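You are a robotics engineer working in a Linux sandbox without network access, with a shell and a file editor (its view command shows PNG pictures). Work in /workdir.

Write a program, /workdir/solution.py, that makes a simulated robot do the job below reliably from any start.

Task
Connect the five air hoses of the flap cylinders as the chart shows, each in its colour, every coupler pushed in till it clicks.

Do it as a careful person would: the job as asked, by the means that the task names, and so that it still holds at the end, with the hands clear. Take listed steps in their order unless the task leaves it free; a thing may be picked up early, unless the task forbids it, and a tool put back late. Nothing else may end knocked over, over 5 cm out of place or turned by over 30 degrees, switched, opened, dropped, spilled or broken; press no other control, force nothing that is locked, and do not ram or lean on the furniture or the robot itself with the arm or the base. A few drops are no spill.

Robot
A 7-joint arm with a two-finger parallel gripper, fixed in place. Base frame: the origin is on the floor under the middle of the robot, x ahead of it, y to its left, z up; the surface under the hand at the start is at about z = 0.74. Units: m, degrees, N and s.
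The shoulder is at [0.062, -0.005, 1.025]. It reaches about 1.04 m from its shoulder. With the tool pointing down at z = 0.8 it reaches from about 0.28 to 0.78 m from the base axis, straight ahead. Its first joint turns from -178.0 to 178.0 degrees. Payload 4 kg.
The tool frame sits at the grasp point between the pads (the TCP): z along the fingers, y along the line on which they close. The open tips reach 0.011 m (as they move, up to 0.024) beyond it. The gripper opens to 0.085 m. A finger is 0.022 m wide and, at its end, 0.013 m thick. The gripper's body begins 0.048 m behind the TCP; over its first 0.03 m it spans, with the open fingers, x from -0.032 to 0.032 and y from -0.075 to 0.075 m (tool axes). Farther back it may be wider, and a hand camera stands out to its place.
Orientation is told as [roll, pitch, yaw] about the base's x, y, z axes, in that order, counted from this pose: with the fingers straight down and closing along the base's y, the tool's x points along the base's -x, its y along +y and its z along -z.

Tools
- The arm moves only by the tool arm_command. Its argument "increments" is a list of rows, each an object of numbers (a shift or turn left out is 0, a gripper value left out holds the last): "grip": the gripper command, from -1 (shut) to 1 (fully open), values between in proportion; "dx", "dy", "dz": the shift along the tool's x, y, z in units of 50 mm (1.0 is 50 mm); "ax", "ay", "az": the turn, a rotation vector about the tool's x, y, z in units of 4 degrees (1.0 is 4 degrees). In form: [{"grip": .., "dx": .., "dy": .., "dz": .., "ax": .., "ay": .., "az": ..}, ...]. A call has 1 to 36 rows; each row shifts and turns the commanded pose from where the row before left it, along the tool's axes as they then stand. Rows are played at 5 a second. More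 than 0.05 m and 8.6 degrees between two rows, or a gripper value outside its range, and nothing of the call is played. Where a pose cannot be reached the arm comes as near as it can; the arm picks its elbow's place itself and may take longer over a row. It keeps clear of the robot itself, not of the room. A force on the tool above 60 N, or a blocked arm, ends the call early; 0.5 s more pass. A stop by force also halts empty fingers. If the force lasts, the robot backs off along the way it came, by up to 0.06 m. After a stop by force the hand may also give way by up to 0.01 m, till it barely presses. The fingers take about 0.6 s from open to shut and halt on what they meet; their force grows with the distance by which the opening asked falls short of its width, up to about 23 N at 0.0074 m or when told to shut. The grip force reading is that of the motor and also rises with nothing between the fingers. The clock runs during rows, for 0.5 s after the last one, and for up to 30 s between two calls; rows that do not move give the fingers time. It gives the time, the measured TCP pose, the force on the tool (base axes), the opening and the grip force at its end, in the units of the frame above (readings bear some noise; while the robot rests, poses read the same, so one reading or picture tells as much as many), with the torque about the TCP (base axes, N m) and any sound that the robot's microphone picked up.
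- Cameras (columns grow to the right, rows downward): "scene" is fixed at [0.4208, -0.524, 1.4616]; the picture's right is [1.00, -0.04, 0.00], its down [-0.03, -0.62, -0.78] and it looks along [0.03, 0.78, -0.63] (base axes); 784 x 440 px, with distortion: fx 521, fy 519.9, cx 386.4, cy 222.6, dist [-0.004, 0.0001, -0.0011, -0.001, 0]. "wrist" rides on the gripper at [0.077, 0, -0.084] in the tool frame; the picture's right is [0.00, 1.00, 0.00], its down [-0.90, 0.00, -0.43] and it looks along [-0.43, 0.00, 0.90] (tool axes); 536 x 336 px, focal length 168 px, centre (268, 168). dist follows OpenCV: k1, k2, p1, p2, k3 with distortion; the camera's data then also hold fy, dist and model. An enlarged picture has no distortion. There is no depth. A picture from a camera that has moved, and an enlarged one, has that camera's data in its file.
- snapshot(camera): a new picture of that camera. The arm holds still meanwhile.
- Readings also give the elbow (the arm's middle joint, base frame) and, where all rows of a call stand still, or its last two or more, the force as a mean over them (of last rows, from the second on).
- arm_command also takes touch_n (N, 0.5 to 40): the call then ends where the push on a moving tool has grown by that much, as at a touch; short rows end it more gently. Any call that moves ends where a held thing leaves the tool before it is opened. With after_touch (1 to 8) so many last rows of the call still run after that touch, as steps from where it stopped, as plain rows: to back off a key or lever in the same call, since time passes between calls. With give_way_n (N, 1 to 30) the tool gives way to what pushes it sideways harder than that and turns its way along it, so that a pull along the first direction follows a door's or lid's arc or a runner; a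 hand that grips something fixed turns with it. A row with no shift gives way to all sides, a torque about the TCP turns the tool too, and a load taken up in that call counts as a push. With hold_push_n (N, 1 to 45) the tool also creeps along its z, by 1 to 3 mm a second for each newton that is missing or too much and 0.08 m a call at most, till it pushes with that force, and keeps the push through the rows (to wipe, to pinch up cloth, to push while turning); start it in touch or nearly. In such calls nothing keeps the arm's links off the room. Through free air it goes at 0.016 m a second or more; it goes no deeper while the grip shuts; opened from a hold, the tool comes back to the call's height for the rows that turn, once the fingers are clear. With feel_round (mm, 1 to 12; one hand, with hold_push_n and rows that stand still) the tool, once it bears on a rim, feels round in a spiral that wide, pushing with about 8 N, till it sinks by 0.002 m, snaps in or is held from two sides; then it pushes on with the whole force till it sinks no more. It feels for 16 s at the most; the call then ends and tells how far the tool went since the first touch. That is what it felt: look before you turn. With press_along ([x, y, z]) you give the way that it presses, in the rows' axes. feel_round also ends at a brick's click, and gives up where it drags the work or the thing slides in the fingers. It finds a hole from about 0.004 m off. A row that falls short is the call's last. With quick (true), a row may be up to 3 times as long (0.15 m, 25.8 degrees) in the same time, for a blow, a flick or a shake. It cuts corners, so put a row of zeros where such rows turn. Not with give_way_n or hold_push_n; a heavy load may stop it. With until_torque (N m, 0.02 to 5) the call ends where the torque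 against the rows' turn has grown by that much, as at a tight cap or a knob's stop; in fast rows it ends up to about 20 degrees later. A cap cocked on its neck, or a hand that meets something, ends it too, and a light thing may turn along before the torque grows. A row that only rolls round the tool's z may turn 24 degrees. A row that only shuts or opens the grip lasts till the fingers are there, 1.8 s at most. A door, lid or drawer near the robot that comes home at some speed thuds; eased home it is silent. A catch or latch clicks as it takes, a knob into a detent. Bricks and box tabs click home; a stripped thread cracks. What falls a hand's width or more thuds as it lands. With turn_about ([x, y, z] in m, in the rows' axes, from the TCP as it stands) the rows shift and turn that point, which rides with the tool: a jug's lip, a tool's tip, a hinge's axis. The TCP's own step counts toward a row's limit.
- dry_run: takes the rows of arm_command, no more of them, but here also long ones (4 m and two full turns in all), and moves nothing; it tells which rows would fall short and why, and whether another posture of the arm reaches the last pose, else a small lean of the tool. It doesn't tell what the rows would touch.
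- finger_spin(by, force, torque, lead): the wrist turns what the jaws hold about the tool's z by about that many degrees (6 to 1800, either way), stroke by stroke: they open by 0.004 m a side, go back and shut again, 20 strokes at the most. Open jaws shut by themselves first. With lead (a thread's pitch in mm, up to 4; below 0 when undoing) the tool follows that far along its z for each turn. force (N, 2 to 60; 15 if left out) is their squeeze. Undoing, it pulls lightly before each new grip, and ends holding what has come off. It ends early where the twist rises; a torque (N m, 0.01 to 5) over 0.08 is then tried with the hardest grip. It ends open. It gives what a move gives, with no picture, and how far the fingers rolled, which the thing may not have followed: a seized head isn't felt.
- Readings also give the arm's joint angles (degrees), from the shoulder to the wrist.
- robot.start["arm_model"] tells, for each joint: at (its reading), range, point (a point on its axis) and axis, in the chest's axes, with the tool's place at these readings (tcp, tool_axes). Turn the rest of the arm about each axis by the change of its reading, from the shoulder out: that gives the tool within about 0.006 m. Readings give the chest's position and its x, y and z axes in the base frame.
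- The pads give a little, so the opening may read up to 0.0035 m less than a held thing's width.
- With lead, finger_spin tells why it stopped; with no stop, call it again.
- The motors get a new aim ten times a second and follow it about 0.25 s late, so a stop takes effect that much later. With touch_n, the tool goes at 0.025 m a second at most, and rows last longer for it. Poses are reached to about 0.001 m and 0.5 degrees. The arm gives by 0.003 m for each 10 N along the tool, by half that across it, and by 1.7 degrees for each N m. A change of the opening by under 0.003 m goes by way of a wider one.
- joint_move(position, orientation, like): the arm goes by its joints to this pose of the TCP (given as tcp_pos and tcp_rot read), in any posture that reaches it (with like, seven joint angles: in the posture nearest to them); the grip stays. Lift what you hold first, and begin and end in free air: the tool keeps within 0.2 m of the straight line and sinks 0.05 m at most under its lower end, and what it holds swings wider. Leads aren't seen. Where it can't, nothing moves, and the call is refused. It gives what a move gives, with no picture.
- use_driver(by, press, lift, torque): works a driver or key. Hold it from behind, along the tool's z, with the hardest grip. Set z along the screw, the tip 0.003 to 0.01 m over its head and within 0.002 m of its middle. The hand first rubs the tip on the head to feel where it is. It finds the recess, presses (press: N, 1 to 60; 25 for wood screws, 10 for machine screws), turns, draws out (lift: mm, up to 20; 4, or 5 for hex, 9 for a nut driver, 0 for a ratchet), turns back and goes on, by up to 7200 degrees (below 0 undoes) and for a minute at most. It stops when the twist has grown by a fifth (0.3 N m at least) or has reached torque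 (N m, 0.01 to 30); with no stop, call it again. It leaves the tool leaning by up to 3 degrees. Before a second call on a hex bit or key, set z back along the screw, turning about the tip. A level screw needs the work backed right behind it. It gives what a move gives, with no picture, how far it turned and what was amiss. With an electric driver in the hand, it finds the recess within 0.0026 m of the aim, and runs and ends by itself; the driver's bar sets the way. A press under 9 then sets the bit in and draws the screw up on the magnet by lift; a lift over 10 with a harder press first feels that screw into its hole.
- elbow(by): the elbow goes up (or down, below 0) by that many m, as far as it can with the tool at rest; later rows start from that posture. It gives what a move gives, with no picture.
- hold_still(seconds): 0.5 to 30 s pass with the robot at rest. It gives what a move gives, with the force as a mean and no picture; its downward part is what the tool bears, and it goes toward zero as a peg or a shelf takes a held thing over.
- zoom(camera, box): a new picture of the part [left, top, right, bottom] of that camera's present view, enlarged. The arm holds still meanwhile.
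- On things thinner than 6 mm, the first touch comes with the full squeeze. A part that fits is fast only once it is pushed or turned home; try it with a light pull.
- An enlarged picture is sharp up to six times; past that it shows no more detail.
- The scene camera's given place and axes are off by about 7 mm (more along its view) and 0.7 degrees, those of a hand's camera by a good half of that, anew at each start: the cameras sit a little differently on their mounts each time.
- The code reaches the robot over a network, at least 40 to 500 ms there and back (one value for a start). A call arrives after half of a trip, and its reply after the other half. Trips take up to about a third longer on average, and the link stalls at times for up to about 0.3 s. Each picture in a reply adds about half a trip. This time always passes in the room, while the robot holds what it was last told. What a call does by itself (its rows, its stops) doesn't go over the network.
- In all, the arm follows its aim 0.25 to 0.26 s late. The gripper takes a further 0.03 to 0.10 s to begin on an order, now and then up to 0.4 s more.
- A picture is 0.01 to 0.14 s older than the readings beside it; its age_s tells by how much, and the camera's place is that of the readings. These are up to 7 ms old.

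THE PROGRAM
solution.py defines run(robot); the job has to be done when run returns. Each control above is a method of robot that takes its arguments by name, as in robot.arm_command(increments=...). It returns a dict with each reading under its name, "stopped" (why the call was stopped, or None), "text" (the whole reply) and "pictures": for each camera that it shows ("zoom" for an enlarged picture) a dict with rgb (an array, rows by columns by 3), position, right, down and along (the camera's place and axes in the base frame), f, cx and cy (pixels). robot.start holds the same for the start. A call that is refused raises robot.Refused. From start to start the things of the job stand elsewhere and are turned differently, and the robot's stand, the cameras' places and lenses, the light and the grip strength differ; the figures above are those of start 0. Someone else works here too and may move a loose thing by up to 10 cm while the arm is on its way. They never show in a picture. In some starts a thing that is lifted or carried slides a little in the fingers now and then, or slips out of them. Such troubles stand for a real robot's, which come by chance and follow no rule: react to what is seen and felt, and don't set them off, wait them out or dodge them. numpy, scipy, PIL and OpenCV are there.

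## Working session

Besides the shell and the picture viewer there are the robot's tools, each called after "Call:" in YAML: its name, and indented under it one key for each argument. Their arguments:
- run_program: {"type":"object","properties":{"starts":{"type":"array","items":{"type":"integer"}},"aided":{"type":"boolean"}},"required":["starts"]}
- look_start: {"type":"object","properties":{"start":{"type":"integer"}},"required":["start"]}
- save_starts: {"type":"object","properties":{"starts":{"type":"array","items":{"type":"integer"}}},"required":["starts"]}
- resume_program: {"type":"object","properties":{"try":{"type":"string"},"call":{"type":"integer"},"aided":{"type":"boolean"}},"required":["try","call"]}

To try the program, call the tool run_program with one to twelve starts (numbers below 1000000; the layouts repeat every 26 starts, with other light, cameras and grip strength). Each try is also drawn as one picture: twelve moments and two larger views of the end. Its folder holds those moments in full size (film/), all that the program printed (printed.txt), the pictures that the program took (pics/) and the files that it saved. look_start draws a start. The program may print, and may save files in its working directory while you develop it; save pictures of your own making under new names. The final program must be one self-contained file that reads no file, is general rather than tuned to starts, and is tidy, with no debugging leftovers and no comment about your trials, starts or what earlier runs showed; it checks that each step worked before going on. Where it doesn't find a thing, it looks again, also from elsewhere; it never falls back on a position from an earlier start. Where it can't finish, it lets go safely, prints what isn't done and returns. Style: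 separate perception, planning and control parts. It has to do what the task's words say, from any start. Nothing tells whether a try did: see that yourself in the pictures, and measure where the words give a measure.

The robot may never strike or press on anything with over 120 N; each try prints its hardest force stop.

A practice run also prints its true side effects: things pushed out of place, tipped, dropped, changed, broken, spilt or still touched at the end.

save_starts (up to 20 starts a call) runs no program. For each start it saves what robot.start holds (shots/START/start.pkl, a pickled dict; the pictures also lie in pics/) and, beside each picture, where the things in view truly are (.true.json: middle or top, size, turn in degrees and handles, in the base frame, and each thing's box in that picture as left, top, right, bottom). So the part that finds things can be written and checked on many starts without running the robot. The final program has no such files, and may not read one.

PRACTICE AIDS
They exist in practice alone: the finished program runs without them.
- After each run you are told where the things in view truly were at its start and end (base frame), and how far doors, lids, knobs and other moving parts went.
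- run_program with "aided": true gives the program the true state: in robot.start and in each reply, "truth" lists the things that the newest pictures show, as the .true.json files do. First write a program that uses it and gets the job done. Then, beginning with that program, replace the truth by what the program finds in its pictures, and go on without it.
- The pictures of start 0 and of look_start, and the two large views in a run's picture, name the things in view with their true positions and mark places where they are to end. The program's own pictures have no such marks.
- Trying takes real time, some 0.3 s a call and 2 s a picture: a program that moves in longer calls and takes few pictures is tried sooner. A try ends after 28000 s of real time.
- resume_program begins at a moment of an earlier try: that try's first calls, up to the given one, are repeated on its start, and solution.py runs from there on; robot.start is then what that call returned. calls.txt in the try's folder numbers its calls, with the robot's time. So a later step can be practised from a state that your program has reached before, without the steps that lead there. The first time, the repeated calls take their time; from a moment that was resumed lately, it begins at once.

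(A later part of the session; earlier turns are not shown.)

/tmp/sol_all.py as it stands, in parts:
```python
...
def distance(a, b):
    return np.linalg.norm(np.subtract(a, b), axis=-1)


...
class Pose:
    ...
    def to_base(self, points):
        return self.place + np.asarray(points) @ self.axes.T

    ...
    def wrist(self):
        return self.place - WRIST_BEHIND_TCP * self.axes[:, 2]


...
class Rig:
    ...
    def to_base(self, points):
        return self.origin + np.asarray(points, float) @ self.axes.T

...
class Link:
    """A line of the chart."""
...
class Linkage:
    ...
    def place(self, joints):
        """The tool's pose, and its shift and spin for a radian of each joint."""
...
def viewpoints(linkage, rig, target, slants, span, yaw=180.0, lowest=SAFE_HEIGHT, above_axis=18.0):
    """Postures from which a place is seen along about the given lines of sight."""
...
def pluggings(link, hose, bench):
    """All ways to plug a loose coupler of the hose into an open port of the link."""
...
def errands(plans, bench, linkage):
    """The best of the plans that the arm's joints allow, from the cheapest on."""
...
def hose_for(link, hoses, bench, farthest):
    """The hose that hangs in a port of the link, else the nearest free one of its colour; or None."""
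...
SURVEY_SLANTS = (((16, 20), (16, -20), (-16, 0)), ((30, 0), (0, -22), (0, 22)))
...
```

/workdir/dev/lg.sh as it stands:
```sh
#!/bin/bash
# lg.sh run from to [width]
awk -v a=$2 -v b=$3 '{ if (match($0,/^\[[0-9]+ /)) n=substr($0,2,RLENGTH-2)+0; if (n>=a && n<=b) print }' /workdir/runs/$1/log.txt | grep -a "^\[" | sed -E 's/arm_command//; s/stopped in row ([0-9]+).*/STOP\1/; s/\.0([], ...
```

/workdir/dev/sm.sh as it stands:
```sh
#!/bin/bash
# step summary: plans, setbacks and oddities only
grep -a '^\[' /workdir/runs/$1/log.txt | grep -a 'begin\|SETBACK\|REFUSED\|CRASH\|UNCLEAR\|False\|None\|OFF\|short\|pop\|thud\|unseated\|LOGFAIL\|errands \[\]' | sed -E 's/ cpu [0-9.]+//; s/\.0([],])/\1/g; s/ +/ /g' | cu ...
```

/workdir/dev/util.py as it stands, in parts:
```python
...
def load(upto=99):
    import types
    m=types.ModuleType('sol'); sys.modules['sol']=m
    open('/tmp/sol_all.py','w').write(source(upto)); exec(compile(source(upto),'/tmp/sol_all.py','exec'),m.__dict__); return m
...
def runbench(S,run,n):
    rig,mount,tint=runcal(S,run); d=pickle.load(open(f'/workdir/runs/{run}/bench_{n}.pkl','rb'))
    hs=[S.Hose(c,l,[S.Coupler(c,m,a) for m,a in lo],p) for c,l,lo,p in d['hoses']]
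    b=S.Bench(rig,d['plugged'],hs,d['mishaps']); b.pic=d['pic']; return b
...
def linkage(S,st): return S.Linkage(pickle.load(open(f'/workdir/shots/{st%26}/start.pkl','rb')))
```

```bash
cd /workdir; dev/lg.sh 014_start15 0 30 170; for s in 0 8; do echo == $s; dev/sm.sh 014_start$s; done
```

```text
[1 5s] . joint_move 0 [0.4017, 0.4776, 0.964] [19, -16, 13] F [0.4, 0.3, -0.2] op 0.0853 gf 0.0 j [51, 26, -2, 93, -6, 36, 148] 
[2 5s] . zoom #0
[3 8s] . joint_move 0 [0.4442, 0.4844, 0.9671] [10, 13, -41] F [0.4, 0.6, -1] op 0.0853 gf 0.1 j [44, 38, -1, 68, -14, 64, 98] 
[4 8s] . zoom #1
[5 14s] . joint_move 0 [0.5018, 0.3509, 0.97] [0, 14, -134] F [0.3, 0, -0.5] op 0.0853 gf 0.1 j [38, 29, 0, 84, -2, 54, 10] 
[6 14s] . zoom #2
[7 20s] . joint_move 0 [0.6434, 0.2882, 0.9695] [0, 14, 136] F [0.5, -0.6, 0.9] op 0.0853 gf 0.1 j [34, 49, 3, 46, 11, 82, -78] 
[8 20s] . zoom #3
[9 24s] . joint_move 0 [0.6354, 0.2137, 0.9686] [-6, -21, 55] F [0.6, 1, -0.4] op 0.0853 gf 0.2 j [16, 31, 1, 83, -13, 46, -135] 
[10 24s] . zoom #4
[11 27s] . joint_move 0 [0.4651, 0.3663, 0.9611] [-23, -13, 87] F [0.4, 0.6, -0.2] op 0.0853 gf 0.1 j [49, 22, 2, 102, 17, 32, -156] 
[12 27s] . zoom #5
[12 27s] find_rig cpu 5.9 [0.5344, 0.3924, 0.7899] -45.00 mount [-1.7, -3.1, -3] [0.19, -0.48, 0.35]
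[13 44s] . joint_move 0 [0.4963, 0.2419, 1.1216] [-0, 52, -135] F [-0.6, -0.8, -0.9] op 0.0853 gf 0.1 j [13, -2, -1, 117, -57, 28, 73] 
[14 44s] . zoom #6
[15 48s] . joint_move 0 [0.5698, 0.2014, 1.1442] [14, 47, -128] F [-0.2, -0.5, 0.2] op 0.0853 gf 0.1 j [13, 3, 0, 104, -33, 30, 56] 
[16 48s] . zoom #7
[17 52s] . joint_move 0 [0.6223, 0.0792, 1.0744] [-18, 58, -147] F [0, -1.1, -0.1] op 0.0853 gf 0.0 j [-19, 24, 0, 101, -72, 60, 105] 
[18 52s] . zoom #8
[19 57s] . joint_move 0 [0.6111, 0.1941, 1.1751] [-0, 42, -135] F [-0.1, -0.1, 0.2] op 0.0853 gf 0.0 j [8, 13, 2, 83, -33, 54, 52] 
[20 57s] . zoom #9
== 0
[19 51s] REFUSED joint_move it found no way there; nothing moved
[20 57s] . joint_move 0 [0.2739, 0.326, 1.0764] [-11, 21, -119] F [0.4, 0.4, -0.5] op 0.0854 gf 0.0 j [29, -1, -14, 107, -20, 59, 28] OFF [43, -1, -0,
[20 57s] REFUSED joint_move it found no way there; nothing moved
[21 60s] REFUSED joint_move it found no way there; nothing moved
[22 62s] REFUSED joint_move it found no way there; nothing moved
[23 69s] . joint_move 0 [0.2991, 0.1518, 1.0398] [-28, 40, -128] F [-0.1, -0.2, 0.4] op 0.0854 gf 0.1 j [9, 1, 27, 128, -46, 77, 102] OFF [-18, 1, 0, 
[30 92s] begin red->IN hd 50 from [-0.099, -0.217, -0.042] lean 45 op 0.032 tilt 45 wind 54 turn -38 cost 2.5 (g 0.1) #0
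[52 134s] . joint_move 0 [0.3719, 0.1469, 1.0439] [-24, 32, -144] F [0, -0.3, 1.4] op 0.0255 gf 0.1 j [16, -1, 25, 122, -44, 63, 73] OFF [-9, -1, 0, 1
[59 153s] begin red->AIR hd -10 from [-0.186, -0.157, -0.032] lean 45 op 0.032 tilt 3 wind 300 turn 33 cost 1.6 (g 0.0) #0
[78 180s] REFUSED joint_move it found no way there; nothing moved
[79 186s] REFUSED joint_move it found no way there; nothing moved
[80 189s] . joint_move 0 [0.1626, 0.3616, 1.0636] [28, 10, -72] F [-0.3, 0.1, 0.3] op 0.0261 gf 0.0 j [82, -2, -12, 113, 30, 57, -3] OFF [91, -2, -3, 
[80 189s] REFUSED joint_move it found no way there; nothing moved
[81 191s] REFUSED joint_move it found no way there; nothing moved
[82 199s] . joint_move 0 [0.3, 0.1512, 1.0406] [-28, 40, -128] F [0.1, -0.3, -0.9] op 0.0261 gf 0.0 j [11, 0, 30, 128, -46, 77, 102] OFF [-18, 1, 0, 1
[89 218s] begin yellow->left ROD hd -30 from [-0.313, -0.104, -0.042] lean 45 op 0.032 tilt 45 wind 273 turn 55 cost 1.1 (g 0.2) #0
[112 265s] . joint_move 0 [0.3067, 0.1999, 1.0405] [-28, 41, -129] F [-0.9, -0.5, 0.3] op 0.0253 gf 0.1 j [17, 0, 24, 129, -52, 70, 96] OFF [-7, 1, 0,
[119 287s] begin yellow->A hd 20 from [-0.071, -0.054, -0.031] lean 45 op 0.032 tilt 8 wind 45 turn -27 cost 0.1 (g 0.0) #0
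[136 313s] REFUSED joint_move it found no way there; nothing moved
[137 316s] . joint_move 0 [0.2451, 0.3362, 1.0567] [-16, 11, 155] F [0.6, 0.6, 0.8] op 0.0259 gf 0.0 j [54, 1, -17, 107, 15, 58, -102] OFF [62, 0, -9,
[137 316s] REFUSED joint_move it found no way there; nothing moved
[138 318s] REFUSED joint_move it found no way there; nothing moved
[139 320s] REFUSED joint_move it found no way there; nothing moved
[140 329s] . joint_move 0 [0.2998, 0.1512, 1.0402] [-28, 40, -128] F [0.1, -1.1, 0.5] op 0.0259 gf 0.0 j [1, 1, 20, 128, -46, 76, 102] OFF [-18, 1, 0,
[143 334s] REFUSED joint_move it found no way there; nothing moved
[144 343s] REFUSED joint_move it found no way there; nothing moved
[145 346s] REFUSED joint_move it found no way there; nothing moved
[146 348s] REFUSED joint_move it found no way there; nothing moved
[150 362s] begin blue->left REAR hd -30 from [-0.437, -0.166, -0.042] lean 45 op 0.032 tilt 45 wind 255 turn 58 cost 3.2 (g 0.1) #1
[181 431s] errands 0 plans, errands []
[185 444s] begin SHIFT blue w 0.006 to [-0.02, -0.16, 0.01] from [-0.007, -0.127, -0.001] lean 0 op 0.032 tilt 54 wind 91 turn -9 cost 0.2 (g 0.0) #0
[204 493s] begin blue->B hd 10 from [-0.009, -0.173, -0.032] lean 45 op 0.032 tilt 1 wind 45 turn -30 cost 0.4 (g 0.0) #0
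[227 534s] . joint_move 0 [0.4695, 0.063, 1.0945] [4, 23, -134] F [0.6, 0.1, 0.8] op 0.0262 gf 0.0 j [21, -0, 23, 103, -16, 59, 54] OFF [-2, 0, 0, 102
[234 555s] begin blue->right REAR hd 50 from [0.376, -0.259, -0.042] lean 45 op 0.032 tilt 45 wind 94 turn -18 cost 2.1 (g 0.1) #0
[253 583s] REFUSED joint_move it found no way there; nothing moved
[254 587s] REFUSED joint_move it found no way there; nothing moved
[255 589s] REFUSED joint_move it found no way there; nothing moved
[256 591s] REFUSED joint_move it found no way there; nothing moved
[264 619s] begin blue->D hd -20 from [-0.042, -0.094, -0.033] lean 45 op 0.032 tilt 3 wind 291 turn 50 cost 0.3 (g 0.0) #0
[285 665s] . joint_move 0 [0.47, 0.0628, 1.094] [4, 24, -133] F [0.2, 0.3, 0] op 0.0261 gf 0.1 j [20, -0, 22, 103, -17, 59, 54] OFF [-2, 0, 0, 102, -1
[292 684s] begin yellow->right ROD hd 40 from [0.467, -0.165, -0.04] lean 45 op 0.032 tilt 58 wind 116 turn -48 cost 2.1 (g 0.1) #0
[322 751s] begin yellow->C hd -10 from [0.076, -0.076, -0.032] lean 45 op 0.032 tilt 6 wind 317 turn 50 cost 0.6 (g 0.0) #0
[345 798s] . joint_move 0 [0.3487, 0.3019, 1.0604] [-23, 31, -144] F [0.3, -0.3, 0.9] op 0.0262 gf 0.0 j [37, -2, 11, 119, -42, 45, 42] OFF [26, -2, 0
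[346 798s] unseated ['AIR'] -0.5 -1.4 -2.9 -1.3 -1.5 -1.0 -1.1
[352 810s] unseated [] -2.2 -2.3 -3.4 -2.0 -1.8 -2.7
[355 827s] . joint_move 0 [0.3723, 0.1466, 1.044] [-24, 32, -144] F [0.7, 0.5, -0.9] op 0.0262 gf 0.2 j [4, -1, 13, 122, -44, 63, 73] OFF [-9, -1, 0, 
[358 832s] REFUSED joint_move it found no way there; nothing moved
[359 838s] REFUSED joint_move it found no way there; nothing moved
[360 840s] REFUSED joint_move it found no way there; nothing moved
[360 840s] REFUSED joint_move it found no way there; nothing moved
[364 848s] errands 0 plans, errands []
[368 859s] begin SHIFT red w 0.006 to [-0.14, -0.15, -0.02] from [-0.023, -0.025, 0.207] lean 25 op 0.032 tilt 56 wind 120 turn -1 cost 2.1 (g 0.0) #0
[374 867s] SETBACK the fingers didn't get hold
[375 872s] . joint_move 0 [0.2187, 0.2998, 1.0441] [24, 32, -125] F [0.1, -0.1, 0] op 0.0322 gf 0.0 j [84, -2, -12, 123, 45, 61, -71] OFF [96, -3, 0, 
[377 880s] . joint_move 0 [0.3723, 0.1466, 1.0439] [-24, 32, -145] F [-0.7, -0.5, 0] op 0.0322 gf 0.0 j [15, -2, 23, 122, -44, 62, 73] OFF [-9, -1, 0,
[380 884s] REFUSED joint_move it found no way there; nothing moved
[381 892s] REFUSED joint_move it found no way there; nothing moved
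[382 894s] REFUSED joint_move it found no way there; nothing moved
[382 894s] REFUSED joint_move it found no way there; nothing moved
[386 902s] errands 0 plans, errands []
[390 914s] begin SHIFT red w 0.006 to [-0.13, -0.15, -0.02] from [-0.023, -0.025, 0.191] lean 25 op 0.032 tilt 55 wind 125 turn -1 cost 3.6 (g 1.3) #0
[398 924s] SETBACK the fingers didn't get hold
[399 930s] . joint_move 0 [0.219, 0.2997, 1.0438] [24, 32, -125] F [-0.9, 0.4, 0.5] op 0.0319 gf 0.1 j [88, -2, -8, 123, 44, 61, -71] OFF [96, -3, 0, 
[401 938s] . joint_move 0 [0.3725, 0.1466, 1.0442] [-23, 32, -144] F [0.1, 0, 0.6] op 0.0319 gf 0.0 j [0, -1, 9, 122, -44, 63, 73] OFF [-9, -1, 0, 122
[408 956s] begin red->AIR hd -70 from [-0.159, 0.087, 0.017] lean 52 op 0.032 tilt 37 wind 258 turn 7 cost 6.9 (g 2.3) #0
[412 962s] SETBACK there is no room for the fingers
[415 978s] . joint_move 0 [0.372, 0.147, 1.0435] [-24, 32, -144] F [-0.3, 0.1, -0.6] op 0.0321 gf 0.1 j [2, -1, 11, 122, -44, 63, 74] OFF [-9, -1, 0, 
[418 983s] REFUSED joint_move it found no way there; nothing moved
[419 992s] REFUSED joint_move it found no way there; nothing moved
[419 992s] REFUSED joint_move it found no way there; nothing moved
[419 992s] REFUSED joint_move it found no way there; nothing moved
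[423 999s] errands 0 plans, errands []
[423 999s] errands 0 plans, errands []
[423 999s] SETBACK no way to take the red hose from IN to AIR
[426 1015s] . joint_move 0 [0.3725, 0.1466, 1.0435] [-24, 32, -145] F [0.3, -0.6, -0.6] op 0.0321 gf 0.0 j [13, -1, 22, 122, -44, 62, 73] OFF [-9, -1,
[429 1020s] errands 0 plans, errands []
[433 1032s] begin SHIFT red w 0.006 to [-0.16, -0.12, 0.11] from [-0.135, 0.059, 0.136] lean 25 op 0.032 tilt 20 wind 230 turn 59 cost 4.1 (g 0.1) #0
[437 1041s] . arm_command 23 {} [0.3408, 0.4221, 0.9229] [15, -15, -11] F [1.5, 0.2, 0] op 0.0049 gf 23.1 j [51, 24, -15, 106, 28, 35, 86] heard: pop
[439 1044s] . arm_command 1 {} [0.3391, 0.4219, 0.8975] [14, -14, -11] F [-0.8, 0.3, 0.6] op 0.0239 gf 0.2 j [52, 26, -14, 108, 30, 32, 84] heard: thu
[446 1063s] unseated ['IN'] 3.3 -2.9 -1.2 -1.2 -2.2 -0.7
[452 1076s] unseated [] -1.6 -2.4 -1.7 -1.4 -2.0
[452 1076s] REFUSED joint_move it found no way there; nothing moved
[453 1080s] REFUSED joint_move it found no way there; nothing moved
[454 1083s] REFUSED joint_move it found no way there; nothing moved
[455 1084s] REFUSED joint_move it found no way there; nothing moved
[456 1092s] . joint_move 0 [0.3001, 0.1516, 1.0402] [-28, 40, -128] F [0.2, 0, 0.5] op 0.0239 gf 0.0 j [15, 0, 34, 128, -46, 77, 103] OFF [-18, 1, 0, 
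[459 1097s] REFUSED joint_move it found no way there; nothing moved
[460 1105s] REFUSED joint_move it found no way there; nothing moved
[460 1105s] REFUSED joint_move it found no way there; nothing moved
[460 1105s] REFUSED joint_move it found no way there; nothing moved
[464 1112s] REFUSED joint_move it found no way there; nothing moved
[464 1112s] REFUSED joint_move it found no way there; nothing moved
[464 1112s] REFUSED joint_move it found no way there; nothing moved
[464 1112s] REFUSED joint_move it found no way there; nothing moved
[464 1112s] REFUSED joint_move it found no way there; nothing moved
[464 1112s] REFUSED joint_move it found no way there; nothing moved
[464 1112s] REFUSED joint_move it found no way there; nothing moved
[464 1112s] REFUSED joint_move it found no way there; nothing moved
[468 1130s] begin red->AIR hd 80 from [-0.201, -0.021, 0.012] lean 45 op 0.032 tilt 43 wind 247 turn -198 cost 10.9 (g 0.0) #2
[481 1151s] fit_held UNCLEAR
[491 1169s] REFUSED joint_move it found no way there; nothing moved
[492 1171s] REFUSED joint_move it found no way there; nothing moved
[493 1173s] REFUSED joint_move it found no way there; nothing moved
[494 1174s] REFUSED joint_move it found no way there; nothing moved
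[498 1187s] REFUSED joint_move it found no way there; nothing moved
[499 1196s] REFUSED joint_move it found no way there; nothing moved
[499 1196s] REFUSED joint_move it found no way there; nothing moved
[499 1196s] REFUSED joint_move it found no way there; nothing moved
[503 1203s] errands 0 plans, errands []
[507 1215s] begin SHIFT red w 0.006 to [-0.09, -0.05, 0.09] from [-0.067, 0.026, 0.128] lean 25 op 0.032 tilt 3 wind 58 turn -26 cost 2.4 (g 0.1) #0
[512 1225s] . arm_command 19 {} [0.4402, 0.4216, 0.8996] [0, 3, 80] F [1.3, 0.9, 0.6] op 0.0049 gf 22.7 j [52, 44, 6, 68, -2, 70, -147] heard: pop
[520 1248s] . joint_move 0 [0.3488, 0.3019, 1.0606] [-23, 31, -144] F [-0.5, -0.8, -0.1] op 0.0244 gf 0.1 j [38, -2, 12, 119, -41, 44, 41] OFF [26, -2
[521 1248s] unseated [] -2.5 -1.2 -1.0 -0.9 -0.8 0.4
[527 1261s] unseated [] -1.9 -2.8 -2.4 -1.7 -2.5
[527 1261s] REFUSED joint_move it found no way there; nothing moved
[528 1266s] REFUSED joint_move it found no way there; nothing moved
[529 1269s] REFUSED joint_move it found no way there; nothing moved
[530 1270s] REFUSED joint_move it found no way there; nothing moved
[534 1282s] REFUSED joint_move it found no way there; nothing moved
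[535 1291s] REFUSED joint_move it found no way there; nothing moved
[535 1291s] REFUSED joint_move it found no way there; nothing moved
[535 1291s] REFUSED joint_move it found no way there; nothing moved
[543 1319s] begin red->IN hd -10 from [-0.167, -0.063, -0.034] lean 45 op 0.024 tilt 38 wind 353 turn -35 cost 0.9 (g 0.3) #0
[568 1368s] unseated [] -2.7 -1.1 0.2 -1.0 -1.1 0.1 -0.3
[574 1381s] unseated [] -2.2 -3.0 -2.9 -1.9 -2.9 -2.4
== 8
[18 48s] REFUSED joint_move it found no way there; nothing moved
[19 54s] REFUSED joint_move it found no way there; nothing moved
[20 57s] REFUSED joint_move it found no way there; nothing moved
[21 59s] REFUSED joint_move it found no way there; nothing moved
[29 87s] begin red->IN hd 50 from [-0.037, -0.244, -0.042] lean 45 op 0.032 tilt 45 wind 76 turn -37 cost 2.1 (g 0.1) #0
[48 116s] REFUSED joint_move it found no way there; nothing moved
[49 119s] REFUSED joint_move it found no way there; nothing moved
[50 121s] . joint_move 0 [0.2483, 0.2399, 1.0407] [7, 28, 177] F [0, -0.4, 1] op 0.0259 gf 0.1 j [58, 1, -23, 114, 30, 72, -97] OFF [75, 1, -5, 114, 3
[50 121s] REFUSED joint_move it found no way there; nothing moved
[51 123s] . joint_move 0 [0.2274, 0.2395, 1.0475] [13, 36, -166] F [0.2, 0.6, 0.1] op 0.0259 gf 0.0 j [64, -0, -29, 120, 39, 74, -99] OFF [82, -1, -11
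[51 123s] REFUSED joint_move it found no way there; nothing moved
[59 150s] begin red->AIR hd -10 from [-0.188, -0.161, -0.031] lean 45 op 0.032 tilt 23 wind 294 turn 50 cost 1.8 (g 0.0) #0
[77 178s] REFUSED joint_move it found no way there; nothing moved
[78 185s] REFUSED joint_move it found no way there; nothing moved
[79 189s] REFUSED joint_move it found no way there; nothing moved
[79 189s] REFUSED joint_move it found no way there; nothing moved
[87 215s] begin yellow->left ROD hd -50 from [-0.392, -0.125, -0.04] lean 45 op 0.032 tilt 53 wind 272 turn 50 cost 1.4 (g 0.0) #0
[104 242s] REFUSED joint_move it found no way there; nothing moved
[105 247s] REFUSED joint_move it found no way there; nothing moved
[106 250s] REFUSED joint_move it found no way there; nothing moved
[106 250s] REFUSED joint_move it found no way there; nothing moved
[114 276s] begin yellow->A hd 20 from [-0.097, -0.137, -0.032] lean 38 op 0.032 tilt 7 wind 63 turn -33 cost 0.7 (g 0.3) #0
[132 304s] REFUSED joint_move it found no way there; nothing moved
[133 307s] . joint_move 0 [0.2561, 0.2532, 1.0518] [-5, 13, 145] F [0.5, 0.1, 0.6] op 0.0259 gf 0.0 j [38, 0, -27, 107, 15, 71, -104] OFF [56, 0, -10,
[133 307s] REFUSED joint_move it found no way there; nothing moved
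[134 310s] REFUSED joint_move it found no way there; nothing moved
[134 310s] REFUSED joint_move it found no way there; nothing moved
[142 339s] begin blue->left REAR hd -30 from [-0.501, -0.078, -0.042] lean 45 op 0.032 tilt 45 wind 264 turn 59 cost 2.1 (g 0.1) #0
[161 370s] REFUSED joint_move it found no way there; nothing moved
[162 376s] REFUSED joint_move it found no way there; nothing moved
[163 380s] REFUSED joint_move it found no way there; nothing moved
[163 380s] REFUSED joint_move it found no way there; nothing moved
[177 420s] begin blue->B hd 0 from [-0.005, -0.08, -0.035] lean 38 op 0.032 tilt 14 wind 56 turn -43 cost 0.9 (g 0.1) #0
[205 485s] begin blue->right REAR hd 40 from [0.408, -0.081, -0.042] lean 45 op 0.024 tilt 45 wind 128 turn -50 cost 1.9 (g 0.5) #0
[227 521s] . joint_move 0 [0.3499, 0.1836, 1.0402] [43, 32, -137] F [0.7, 0.1, -0.1] op 0.0254 gf 0.2 j [69, 4, -9, 128, 58, 69, -80] OFF [77, 4, 0, 1
[236 550s] begin blue->D hd -10 from [-0.057, -0.065, -0.032] lean 52 op 0.024 tilt 42 wind 21 turn 12 cost 0.8 (g 0.6) #0
[265 619s] begin SHIFT yellow w 0.006 to [0.13, -0.16, -0.02] from [0.149, -0.219, -0.043] lean 25 op 0.032 tilt 20 wind 143 turn 0 cost 0.5 (g 0.1) #
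[274 644s] . joint_move 0 [0.4091, -0.1067, 1.0402] [26, 41, -122] F [-0.1, -0.2, 0.1] op 0.0242 gf 0.0 j [-39, -2, 15, 131, -60, 55, 140] OFF [-55, -
[283 669s] begin yellow->right ROD hd 20 from [0.472, -0.13, -0.042] lean 45 op 0.032 tilt 45 wind 139 turn -73 cost 2.8 (g 0.1) #0
[311 738s] begin yellow->C hd -10 from [0.091, -0.15, -0.034] lean 38 op 0.032 tilt 28 wind 20 turn 21 cost 0.4 (g 0.0) #0
[335 785s] unseated ['AIR'] -0.4 -1.0 -1.6 -1.2 -1.2 -0.2 -0.5
[341 797s] unseated [] -1.8 -1.4 -1.6 -1.2 -1.6 -0.9
[341 797s] REFUSED joint_move it found no way there; nothing moved
[342 804s] REFUSED joint_move it found no way there; nothing moved
[343 807s] REFUSED joint_move it found no way there; nothing moved
[344 809s] REFUSED joint_move it found no way there; nothing moved
[349 833s] . joint_move 0 [0.4035, 0.061, 1.0402] [-17, 46, -144] F [0.1, -0.1, 0.1] op 0.0259 gf 0.1 j [-24, 2, 9, 127, -56, 66, 107] OFF [-32, 3, 0,
[354 841s] errands 0 plans, errands []
[358 853s] begin SHIFT red w 0.006 to [-0.15, -0.09, 0.1] from [-0.127, 0.064, 0.133] lean 25 op 0.032 tilt 20 wind 242 turn 57 cost 4.0 (g 0.0) #0
[363 864s] . arm_command 24 {} [0.4301, 0.2929, 0.9108] [15, -14, -16] F [-0.3, -0.6, 1.8] op 0.005 gf 30.2 j [27, 21, -17, 114, 22, 27, 105] heard: p
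[372 887s] unseated [] 1.3 -1.1 -1.5 -0.7 0.2 -0.2
[378 899s] unseated [] -0.5 -1.7 -1.6 -1.4 -1.7 -1.0
[378 899s] REFUSED joint_move it found no way there; nothing moved
[379 905s] REFUSED joint_move it found no way there; nothing moved
[380 909s] REFUSED joint_move it found no way there; nothing moved
[381 911s] . joint_move 0 [0.2365, 0.2278, 1.0483] [28, 25, -148] F [0.3, 0.2, -0.8] op 0.0242 gf 0.0 j [81, 2, -9, 116, 36, 78, -77] OFF [89, 2, -1, 
[381 911s] REFUSED joint_move it found no way there; nothing moved
[386 934s] . joint_move 0 [0.3629, 0.0307, 1.0407] [-17, 47, -144] F [-0.7, 0, -0.1] op 0.0242 gf 0.0 j [-34, 1, 9, 129, -51, 73, 113] OFF [-43, 1, 0,
[390 942s] . joint_move 0 [0.3814, 0.25, 1.1043] [11, 17, -132] F [0.4, -0.3, -0.2] op 0.0242 gf 0.1 j [36, 0, -9, 99, 11, 64, -2] OFF [45, 0, 0, 99, 
[391 942s] errands 0 plans, errands []
[395 955s] begin SHIFT red w 0.006 to [-0.19, -0.13, 0.02] from [-0.181, -0.073, 0.003] lean 25 op 0.032 tilt 30 wind 242 turn 12 cost 0.4 (g 0.0) #0
[403 970s] REFUSED joint_move it found no way there; nothing moved
[404 975s] REFUSED joint_move it found no way there; nothing moved
[405 978s] REFUSED joint_move it found no way there; nothing moved
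[406 980s] REFUSED joint_move it found no way there; nothing moved
[411 1003s] . joint_move 0 [0.3521, 0.0077, 1.0403] [-17, 46, -144] F [-0.8, -0.7, 0.1] op 0.0245 gf 0.1 j [-37, 2, 12, 128, -48, 76, 115] OFF [-48, 2
[415 1011s] . joint_move 0 [0.38, 0.2312, 1.104] [11, 17, -132] F [-0.2, 0.4, 0] op 0.0245 gf 0.1 j [33, -2, -9, 101, 10, 63, 1] OFF [43, -2, 0, 101, 
[416 1011s] errands 0 plans, errands []
[420 1024s] begin SHIFT red w 0.006 to [-0.18, -0.14, 0.01] from [-0.157, -0.1, 0.003] lean 0 op 0.032 tilt 57 wind 233 turn 7 cost 0.3 (g 0.0) #0
[428 1039s] REFUSED joint_move it found no way there; nothing moved
[429 1043s] REFUSED joint_move it found no way there; nothing moved
[430 1046s] REFUSED joint_move it found no way there; nothing moved
[431 1048s] REFUSED joint_move it found no way there; nothing moved
[440 1080s] . joint_move 0 [0.3778, 0.2253, 1.1043] [11, 17, -132] F [-0.5, -0.8, 0.1] op 0.0241 gf 0.1 j [32, -2, -9, 102, 9, 63, 2] OFF [42, -3, 0, 
[441 1080s] errands 0 plans, errands []
[445 1093s] begin SHIFT red w 0.006 to [-0.17, -0.15, 0.01] from [-0.151, -0.112, 0.003] lean 0 op 0.032 tilt 52 wind 235 turn 7 cost 0.2 (g 0.0) #0
[453 1108s] REFUSED joint_move it found no way there; nothing moved
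[454 1113s] REFUSED joint_move it found no way there; nothing moved
[455 1116s] REFUSED joint_move it found no way there; nothing moved
[456 1118s] REFUSED joint_move it found no way there; nothing moved
[461 1141s] . joint_move 0 [0.3598, 0.0171, 1.0405] [-17, 46, -144] F [0.8, 0.7, 0] op 0.0238 gf 0.2 j [-36, 2, 10, 128, -50, 74, 114] OFF [-46, 2, 0,
[465 1149s] . joint_move 0 [0.388, 0.2397, 1.1044] [11, 17, -132] F [0, 0.7, -0.1] op 0.0238 gf 0.1 j [34, 0, -8, 99, 10, 63, 0] OFF [43, -0, 0, 99, 1
[466 1149s] errands 0 plans, errands []
[470 1161s] begin SHIFT red w 0.006 to [-0.16, -0.15, 0.05] from [-0.145, -0.095, 0.03] lean 25 op 0.032 tilt 30 wind 229 turn 13 cost 0.6 (g 0.0) #0
[479 1176s] REFUSED joint_move it found no way there; nothing moved
[480 1180s] REFUSED joint_move it found no way there; nothing moved
[481 1183s] . joint_move 0 [0.223, 0.2536, 1.051] [35, 20, -125] F [0.2, 0.1, 0.5] op 0.0243 gf 0.1 j [84, 2, -13, 117, 40, 77, -63] OFF [92, 2, -4, 1
[481 1183s] REFUSED joint_move it found no way there; nothing moved
[482 1185s] . joint_move 0 [0.218, 0.2427, 1.0454] [33, 30, -132] F [0.2, -0.1, 0.8] op 0.0243 gf 0.0 j [87, 1, -15, 123, 43, 76, -82] OFF [95, 1, -6,
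[482 1185s] REFUSED joint_move it found no way there; nothing moved
[490 1214s] begin red->AIR hd -10 from [-0.177, -0.125, -0.034] lean 45 op 0.032 tilt 15 wind 288 turn 74 cost 7.0 (g 0.2) #0
[514 1263s] unseated [] 0.5 -2.3 -1.1 -1.0 -0.7 -0.9 0.6
[520 1275s] unseated [] -1.0 -2.3 -2.2 -1.9 -2.3 -1.6
```

```bash
cd /workdir && cat dev/util.py dev/mont.py; grep -a -h unseated runs/014_*/log.txt | cut -c1-110
```

```text
import glob,json,pickle,sys,os,cv2,numpy as np
sys.path.insert(0,'/workdir/dev')
from mont import mont
def source(upto=99):
    return ''.join(open(f).read() for f in sorted(glob.glob('/workdir/dev/src/*.py')) if int(os.path.basename(f)[:2])<=upto)
def load(upto=99):
    import types
    m=types.ModuleType('sol'); sys.modules['sol']=m
    open('/tmp/sol_all.py','w').write(source(upto)); exec(compile(source(upto),'/tmp/sol_all.py','exec'),m.__dict__); return m
def picture(png):
    d=json.load(open(png[:-4]+'.json')); d={k:(np.array(v) if isinstance(v,list) else v) for k,v in d.items()}
    d['rgb']=cv2.imread(png)[...,::-1].copy(); return d

BGR={'red':(0,0,255),'blue':(255,128,0),'yellow':(0,220,255)}
def draw(S,v,couplers=(),lines=(),scale=1,gamma=0.8):
    im=(255*(v.rgb[...,::-1]/255.)**gamma).astype(np.uint8).copy()
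    if scale!=1: im=cv2.resize(im,None,fx=scale,fy=scale,interpolation=cv2.INTER_CUBIC)
    P=lambda x:((v.project(x)+0.5)*scale-0.5)
    I=lambda p:tuple(int(round(k*16)) for k in np.clip(p,-2000,4000))
    for c in couplers:
        if v.depth(c.middle)<0.03: continue
        for p in P(S.coloured_outline(v,c)[0]): cv2.circle(im,I(p),12,(0,255,0),-1,cv2.LINE_AA,4)
        cv2.line(im,I(P(c.middle)),I(P(c.at(S.TIP))),(255,0,255),1,cv2.LINE_AA,4)
    for l in lines:
        for p,d in zip(P(l),v.depth(l)):
            if d>0.03: cv2.circle(im,I(p),16,(255,255,255),-1,cv2.LINE_AA,4)
    return im
def runcal(S,run):
    c=pickle.load(open(f'/workdir/runs/{run}/cal.pkl','rb')); return S.Rig(*c['rig']),c['mount'],S.Tint(*c['tint'])
def runbench(S,run,n):
    rig,mount,tint=runcal(S,run); d=pickle.load(open(f'/workdir/runs/{run}/bench_{n}.pkl','rb'))
    hs=[S.Hose(c,l,[S.Coupler(c,m,a) for m,a in lo],p) for c,l,lo,p in d['hoses']]
    b=S.Bench(rig,d['plugged'],hs,d['mishaps']); b.pic=d['pic']; return b
def runviews(S,run,idx):
    rig,mount,tint=runcal(S,run); fs=sorted(glob.glob(f'/workdir/runs/{run}/pics/*_zoom.png'),key=lambda f:int(os.path.basename(f).split('_')[0]))
    return [S.View(picture(fs[i]),mount,tint) for i in idx]
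def linkage(S,st): return S.Linkage(pickle.load(open(f'/workdir/shots/{st%26}/start.pkl','rb')))
import sys, cv2, numpy as np
def mont(ims, cols, out, scale=1):
    h=max(i.shape[0] for i in ims); w=max(i.shape[1] for i in ims)
    rows=(len(ims)+cols-1)//cols
    M=np.zeros((rows*h,cols*w,3),np.uint8)
    for k,i in enumerate(ims):
        M[k//cols*h:k//cols*h+i.shape[0],k%cols*w:k%cols*w+i.shape[1]]=i
    if scale!=1: M=cv2.resize(M,None,fx=scale,fy=scale,interpolation=cv2.INTER_CUBIC if scale>1 else cv2.INTER_AREA)
    cv2.imwrite(out,M)
if __name__=='__main__':
    out=sys.argv[1]; cols=int(sys.argv[2]); sc=float(sys.argv[3])
    mont([cv2.imread(f) for f in sys.argv[4:]],cols,out,sc)
[346 798s] unseated cpu 0.4 ['AIR'] -0.5 -1.4 -2.9 -1.3 -1.5 -1.0 -1.1
[352 810s] unseated cpu 0.3 [] -2.2 -2.3 -3.4 -2.0 -1.8 -2.7
[446 1063s] unseated cpu 0.5 ['IN'] 3.3 -2.9 -1.2 -1.2 -2.2 -0.7
[452 1076s] unseated cpu 0.4 [] -1.6 -2.4 -1.7 -1.4 -2.0
[521 1248s] unseated cpu 0.5 [] -2.5 -1.2 -1.0 -0.9 -0.8 0.4
[527 1261s] unseated cpu 0.4 [] -1.9 -2.8 -2.4 -1.7 -2.5
[568 1368s] unseated cpu 0.2 [] -2.7 -1.1 0.2 -1.0 -1.1 0.1 -0.3
[574 1381s] unseated cpu 0.2 [] -2.2 -3.0 -2.9 -1.9 -2.9 -2.4
[371 897s] unseated cpu 0.1 [] -0.1 -3.4 -1.2 -2.8 -1.6
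[377 910s] unseated cpu 0.2 [] -0.4 -1.6 -1.8 -1.6 -0.7
[467 1169s] unseated cpu 0.2 [] -0.5 -2.5 -2.6 -3.0 -2.3
[473 1182s] unseated cpu 0.3 [] -0.7 -1.8 -2.1 -1.8 -1.2
[479 1198s] unseated cpu 0.2 [] -0.5 -2.7 -2.3 -1.6 -1.5
[485 1211s] unseated cpu 0.3 [] -0.9 -1.4 -2.0 -1.4 -1.1
[314 733s] unseated cpu 0.3 [] -1.4 -1.2 -1.6 -1.1 -1.6 -1.8 -1.8
[320 746s] unseated cpu 0.3 [] -1.7 -1.4 -2.5 -1.9 -3.0 -2.0
[312 781s] unseated cpu 0.2 [] -1.8 -2.5 -2.4 -2.1 -3.2 -2.3 -2.4
[318 796s] unseated cpu 0.3 [] -3.4 -4.1 -3.4 -3.6 -2.3 -4.0
[398 1152s] unseated cpu 0.3 [] 0.4 0.6 -1.9 -0.5 0.3 -0.9
[404 1166s] unseated cpu 0.3 [] 0.5 -0.5 -0.7 -1.5 -1.6 -0.7
[437 1268s] unseated cpu 0.4 [] 0.5 0.5 -1.8 -1.3 0.2 -0.7 -0.8
[443 1283s] unseated cpu 0.2 [] 0.1 -2.2 -0.8 -1.1 -1.1 -0.8 -0.5
[392 1014s] unseated cpu 0.3 [] -0.9 -1.1 -1.4 -0.7 -2.1 -0.9 -1.2
[398 1028s] unseated cpu 0.3 [] -1.1 -1.0 -1.3 -1.3 -1.2 -0.9
[406 949s] unseated cpu 0.3 [] -0.9 -0.5 -2.3 -1.4 -1.0 -1.2 -0.6
[412 964s] unseated cpu 0.3 [] -1.0 -1.2 -1.3 -2.0 -1.6 -1.5
[382 894s] unseated cpu 0.3 ['left REAR'] -1.5 -2.7 0.0 -1.8 -0.0 -1.7
[388 907s] unseated cpu 0.4 ['IN', 'C'] -3.1 -2.0 -1.4 -2.8 -2.0 -3.3
[465 1110s] unseated cpu 0.3 [] -1.6 -0.3 -0.3 -2.7 -1.3
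[471 1122s] unseated cpu 0.4 [] -3.4 0.2 -1.6 -3.0 -2.7
[568 1373s] unseated cpu 0.3 [] -1.7 -0.8 -1.3 -2.8 -3.2
[574 1385s] unseated cpu 0.3 [] -2.8 0.7 -1.7 -2.1 -2.8
[581 1404s] unseated cpu 0.1 [] -1.6 0.0 -0.7 -3.7 -2.1
[587 1416s] unseated cpu 0.1 [] -1.8 0.5 -1.4 -1.2 -2.2
[713 1720s] unseated cpu 0.2 [] -3.9 -1.4 -0.8 -3.7 -2.5
[719 1732s] unseated cpu 0.2 [] -2.7 2.1 -1.2 -1.5 -2.0 -2.9
[726 1750s] unseated cpu 0.1 [] -1.1 -1.6 -0.0 -3.3 -2.9
[732 1762s] unseated cpu 0.2 [] -3.1 0.3 -2.3 -3.3 -3.6 -3.6
[412 1037s] unseated cpu 0.2 [] -2.1 -2.6 -2.0 -3.7 -2.8 -9.5 -2.5
[418 1051s] unseated cpu 0.3 [] -1.7 -1.4 -2.8 -1.9 -2.1 -2.1
[335 785s] unseated cpu 0.2 ['AIR'] -0.4 -1.0 -1.6 -1.2 -1.2 -0.2 -0.5
[341 797s] unseated cpu 0.3 [] -1.8 -1.4 -1.6 -1.2 -1.6 -0.9
[372 887s] unseated cpu 0.3 [] 1.3 -1.1 -1.5 -0.7 0.2 -0.2
[378 899s] unseated cpu 0.4 [] -0.5 -1.7 -1.6 -1.4 -1.7 -1.0
[514 1263s] unseated cpu 0.3 [] 0.5 -2.3 -1.1 -1.0 -0.7 -0.9 0.6
[520 1275s] unseated cpu 0.2 [] -1.0 -2.3 -2.2 -1.9 -2.3 -1.6
[324 859s] unseated cpu 0.3 [] -1.6 -1.4 -2.2 -2.5 -1.8 -2.1 -1.6
[330 876s] unseated cpu 0.3 [] -1.4 -2.5 -1.9 -2.6 -2.5 -2.8
```

```bash
cd /workdir && dev/lg.sh 014_start0 14 26 200; echo; dev/lg.sh 014_start0 76 84 200; echo; dev/lg.sh 014_start0 140 150 200; grep -n -i "refus\|no way" runs/014_start0/calls.txt | head -5; sed -n 18,26p runs/014_start0/calls.txt | cut -c1-250
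```

```text
[14 43s] . joint_move 0 [0.4963, 0.2404, 1.1212] [-0, 53, -135] F [1, -0.3, -0.3] op 0.0854 gf 0.0 j [10, -2, -4, 117, -59, 29, 75] 
[15 43s] . zoom #6
[16 46s] . joint_move 0 [0.551, 0.2188, 1.1438] [14, 47, -127] F [-0.1, -1.2, 0.6] op 0.0854 gf 0.0 j [12, 2, -5, 106, -27, 27, 49] 
[17 46s] . zoom #7
[18 51s] . joint_move 0 [0.5988, 0.1005, 1.0741] [-18, 59, -146] F [0, -1, -1] op 0.0854 gf 0.1 j [-18, 21, -0, 107, -75, 58, 108] 
[19 51s] . zoom #8
[19 51s] REFUSED joint_move it found no way there; nothing moved
[20 57s] . joint_move 0 [0.2739, 0.326, 1.0764] [-11, 21, -119] F [0.4, 0.4, -0.5] op 0.0854 gf 0.0 j [29, -1, -14, 107, -20, 59, 28] OFF [43, -1, -0, 107, -19, 59, 27]
[20 57s] REFUSED joint_move it found no way there; nothing moved
[21 60s] . joint_move 0 [0.1915, 0.3201, 1.078] [5, 19, -115] F [-1, 0.1, 0.1] op 0.0854 gf 0.1 j [62, -7, -11, 110, 8, 59, -12] 
[21 60s] REFUSED joint_move it found no way there; nothing moved
[22 62s] . joint_move 0 [0.1654, 0.3146, 1.065] [13, 21, -112] F [0.6, 0, 0.2] op 0.0854 gf 0.1 j [78, -8, -10, 115, 21, 60, -32] 
[22 62s] REFUSED joint_move it found no way there; nothing moved
[23 69s] . joint_move 0 [0.2991, 0.1518, 1.0398] [-28, 40, -128] F [-0.1, -0.2, 0.4] op 0.0854 gf 0.1 j [9, 1, 27, 128, -46, 77, 102] OFF [-18, 1, 0, 128, -46, 76, 102]
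[24 69s] . zoom #9
[25 74s] . joint_move 0 [0.3489, 0.3707, 1.1184] [-13, 6, -117] F [-0.9, -0.3, -0.4] op 0.0854 gf 0.0 j [42, 20, 0, 70, -14, 89, 21] 
[26 74s] . zoom #10
[26 74s] survey cpu 2.4 
[26 74s] errands cpu 0.5 282 plans, errands [2.8, 3, 3.1]

[76 175s] . 10 {'touch_n': 30.0} [0.4729, 0.5678, 0.8189] [1, -46, 35] F [-4.6, -3.7, 13.5] op 0.0139 gf 23.1 j [83, 54, 36, 97, 32, -7, 111] heard: snap
[76 175s] push cpu 0.0 True
[76 175s] insert cpu 0.1 True
[77 177s] . 1 [0.4729, 0.5678, 0.8188] [1, -46, 35] F [0.3, 0.8, 0.2] op 0.0261 gf 0.0 j [84, 54, 36, 97, 32, -7, 111] 
[78 180s] . 13 [0.3351, 0.4555, 1.0587] [4, -26, 36] F [0.7, -0.9, -0.3] op 0.0261 gf 0.0 j [57, 14, -8, 94, 14, 48, 145] 
[78 180s] REFUSED joint_move it found no way there; nothing moved
[79 186s] . joint_move 0 [0.2031, 0.3997, 1.062] [26, -8, -39] F [-0.5, -0.1, -0.4] op 0.0261 gf 0.0 j [78, 3, -7, 107, 25, 54, 46] 
[79 186s] REFUSED joint_move it found no way there; nothing moved
[80 189s] . joint_move 0 [0.1626, 0.3616, 1.0636] [28, 10, -72] F [-0.3, 0.1, 0.3] op 0.0261 gf 0.0 j [82, -2, -12, 113, 30, 57, -3] OFF [91, -2, -3, 113, 31, 57, -4]
[80 189s] REFUSED joint_move it found no way there; nothing moved
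[81 191s] . joint_move 0 [0.1492, 0.3422, 1.0648] [26, 19, -89] F [0.7, -0.7, -0.3] op 0.0261 gf 0.0 j [89, -5, -10, 117, 33, 58, -28] 
[81 191s] REFUSED joint_move it found no way there; nothing moved
[82 199s] . joint_move 0 [0.3, 0.1512, 1.0406] [-28, 40, -128] F [0.1, -0.3, -0.9] op 0.0261 gf 0.0 j [11, 0, 30, 128, -46, 77, 102] OFF [-18, 1, 0, 128, -46, 76, 102]
[83 199s] . zoom #22
[84 204s] . joint_move 0 [0.3486, 0.371, 1.1182] [-14, 6, -117] F [-0.8, 0, -0.3] op 0.0261 gf 0.2 j [42, 20, -1, 70, -14, 89, 21] 

[140 329s] . joint_move 0 [0.2998, 0.1512, 1.0402] [-28, 40, -128] F [0.1, -1.1, 0.5] op 0.0259 gf 0.0 j [1, 1, 20, 128, -46, 76, 102] OFF [-18, 1, 0, 128, -46, 76, 102]
[141 329s] . zoom #35
[142 334s] . joint_move 0 [0.3486, 0.3711, 1.1183] [-14, 6, -117] F [0.7, 0.3, 0.1] op 0.0259 gf 0.1 j [41, 20, -2, 70, -14, 89, 21] 
[143 334s] . zoom #36
[143 334s] survey cpu 2.5 
[143 334s] errands cpu 1.0 186 plans, errands [2.3, 3.2, 3.9]
[143 334s] REFUSED joint_move it found no way there; nothing moved
[144 343s] . joint_move 0 [0.2686, 0.3797, 1.0736] [3, 0, -169] F [0.2, 0.1, 0.1] op 0.0259 gf 0.1 j [72, 19, 14, 79, -2, 85, -48] 
[144 343s] REFUSED joint_move it found no way there; nothing moved
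[145 346s] . joint_move 0 [0.2361, 0.3759, 1.0641] [5, 10, 166] F [0.3, 0.6, 0.5] op 0.0259 gf 0.0 j [88, 18, 22, 84, 4, 83, -82] 
[145 346s] REFUSED joint_move it found no way there; nothing moved
[146 348s] . joint_move 0 [0.2231, 0.3796, 1.0782] [-1, 14, 152] F [0.1, -0.4, 0.1] op 0.0259 gf 0.0 j [96, 16, 26, 85, 7, 82, -100] 
[146 348s] REFUSED joint_move it found no way there; nothing moved
[147 358s] . joint_move 0 [0.2639, 0.4945, 1.0628] [12, 25, -45] F [0.1, -0.3, -0.5] op 0.0259 gf 0.2 j [54, 19, -1, 87, -25, 59, 87] 
[148 358s] . dry_run 
[149 359s] . 1 [0.2638, 0.4945, 1.0628] [12, 25, -45] F [0.6, 0.5, 1.2] op 0.0321 gf 0.0 j [54, 19, -1, 87, -25, 59, 87] 
[150 362s] . 14 [0.1784, 0.6143, 0.8533] [0, 45, -42] F [-0.1, 0.8, -0.5] op 0.0321 gf 0.1 j [49, 51, -18, 85, -46, 44, 112] 
[150 362s] begin cpu 0.1 blue->left REAR hd -30 from [-0.437, -0.166, -0.042] lean 45 op 0.032 tilt 45 wind 255 turn 58 cost 3.2 (g 0.1) #1
18 51.0 s joint_move
19 51.1 s zoom
20 56.8 s joint_move
21 59.6 s joint_move
22 61.5 s joint_move
23 69.0 s joint_move
24 69.1 s zoom
25 74.1 s joint_move
26 74.2 s zoom
```

```bash
cd /workdir && cat > dev/t20.py <<'E'
from util import *
S=load(); np.set_printoptions(precision=3,suppress=True,linewidth=200)
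L=linkage(S,0); print(L.limits)
b=runbench(S,'014_start0',143); rig=b.rig
for j in S.viewpoints(L,rig,rig.to_base([-0.21,-0.12,-0.01]),S.SURVEY_SLANTS[0],0.44):
    p=L.place(j)[0]; print(j.round(),p.place,p.wrist(),S.distance(p.wrist(),S.SHOULDER), S.Rotation.from_matrix(p.axes@S.TOOL_DOWN).as_euler('xyz',degrees=True))
link=S.Link('blue',('left REAR','B'))
h=S.hose_for(link,b.hoses,b,0.22)
for e in S.errands(S.pluggings(link,h,b),b,L):
    j=e.posture;p=L.place(j)[0]; print(e.cost,j.round(),p.place,p.wrist(),S.Rotation.from_matrix(p.axes@S.TOOL_DOWN).as_euler('xyz',degrees=True))
E
cd dev && python t20.py; ls ../runs/014_start0 ../runs/014_start0/film
```

```text
[[-175. -126. -175.    2. -175. -117. -175.]
 [ 175.  126.  175.  145.  175.  117.  175.]]
[104.  -8.   0. 120.  36.  60. -53.] [0.14  0.324 1.065] [0.002 0.223 1.323] 0.3767551232530796 [  18.711   28.186 -108.017]
[-18.   1.   0. 128. -46.  76. 102.] [0.3   0.152 1.04 ] [ 0.302 -0.077  1.249] 0.3382499969272232 [ -27.673   40.497 -128.427]
[ 43.  20.   0.  70. -14.  89.  21.] [0.349 0.371 1.118] [0.399 0.312 1.418] 0.6052495723109895 [ -13.347    5.627 -117.403]
2.2677602851050156 [ 107.   17.   35.   88.    8.   81. -115.] [0.208 0.37  1.063] [0.122 0.418 1.357] [ -3.727  18.099 138.887]
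3.243155629813175 [ 55.  18.   0.  88. -25.  59.  87.] [0.264 0.494 1.063] [0.307 0.358 1.337] [ 12.219  24.797 -45.173]
3.9370934750488464 [ 59.  20.   0.  87. -24.  57.  84.] [0.246 0.516 1.054] [0.29  0.382 1.33 ] [ 12.181  24.324 -44.251]
../runs/014_start0:
bench_115.pkl
bench_143.pkl
bench_175.pkl
bench_181.pkl
bench_200.pkl
bench_230.pkl
bench_26.pkl
bench_260.pkl
bench_288.pkl
bench_318.pkl
bench_358.pkl
bench_364.pkl
bench_380.pkl
bench_386.pkl
bench_404.pkl
bench_418.pkl
bench_423.pkl
bench_429.pkl
bench_459.pkl
bench_464.pkl
bench_498.pkl
bench_503.pkl
bench_534.pkl
bench_539.pkl
bench_55.pkl
bench_85.pkl
cal.pkl
calls.txt
film
film.png
log.txt
pics
printed.txt
solution.py

../runs/014_start0/film:
00_0s.png
01_51s.png
02_99s.png
03_158s.png
04_235s.png
05_339s.png
06_428s.png
07_599s.png
08_832s.png
09_1035s.png
10_1212s.png
11_1381s.png
```

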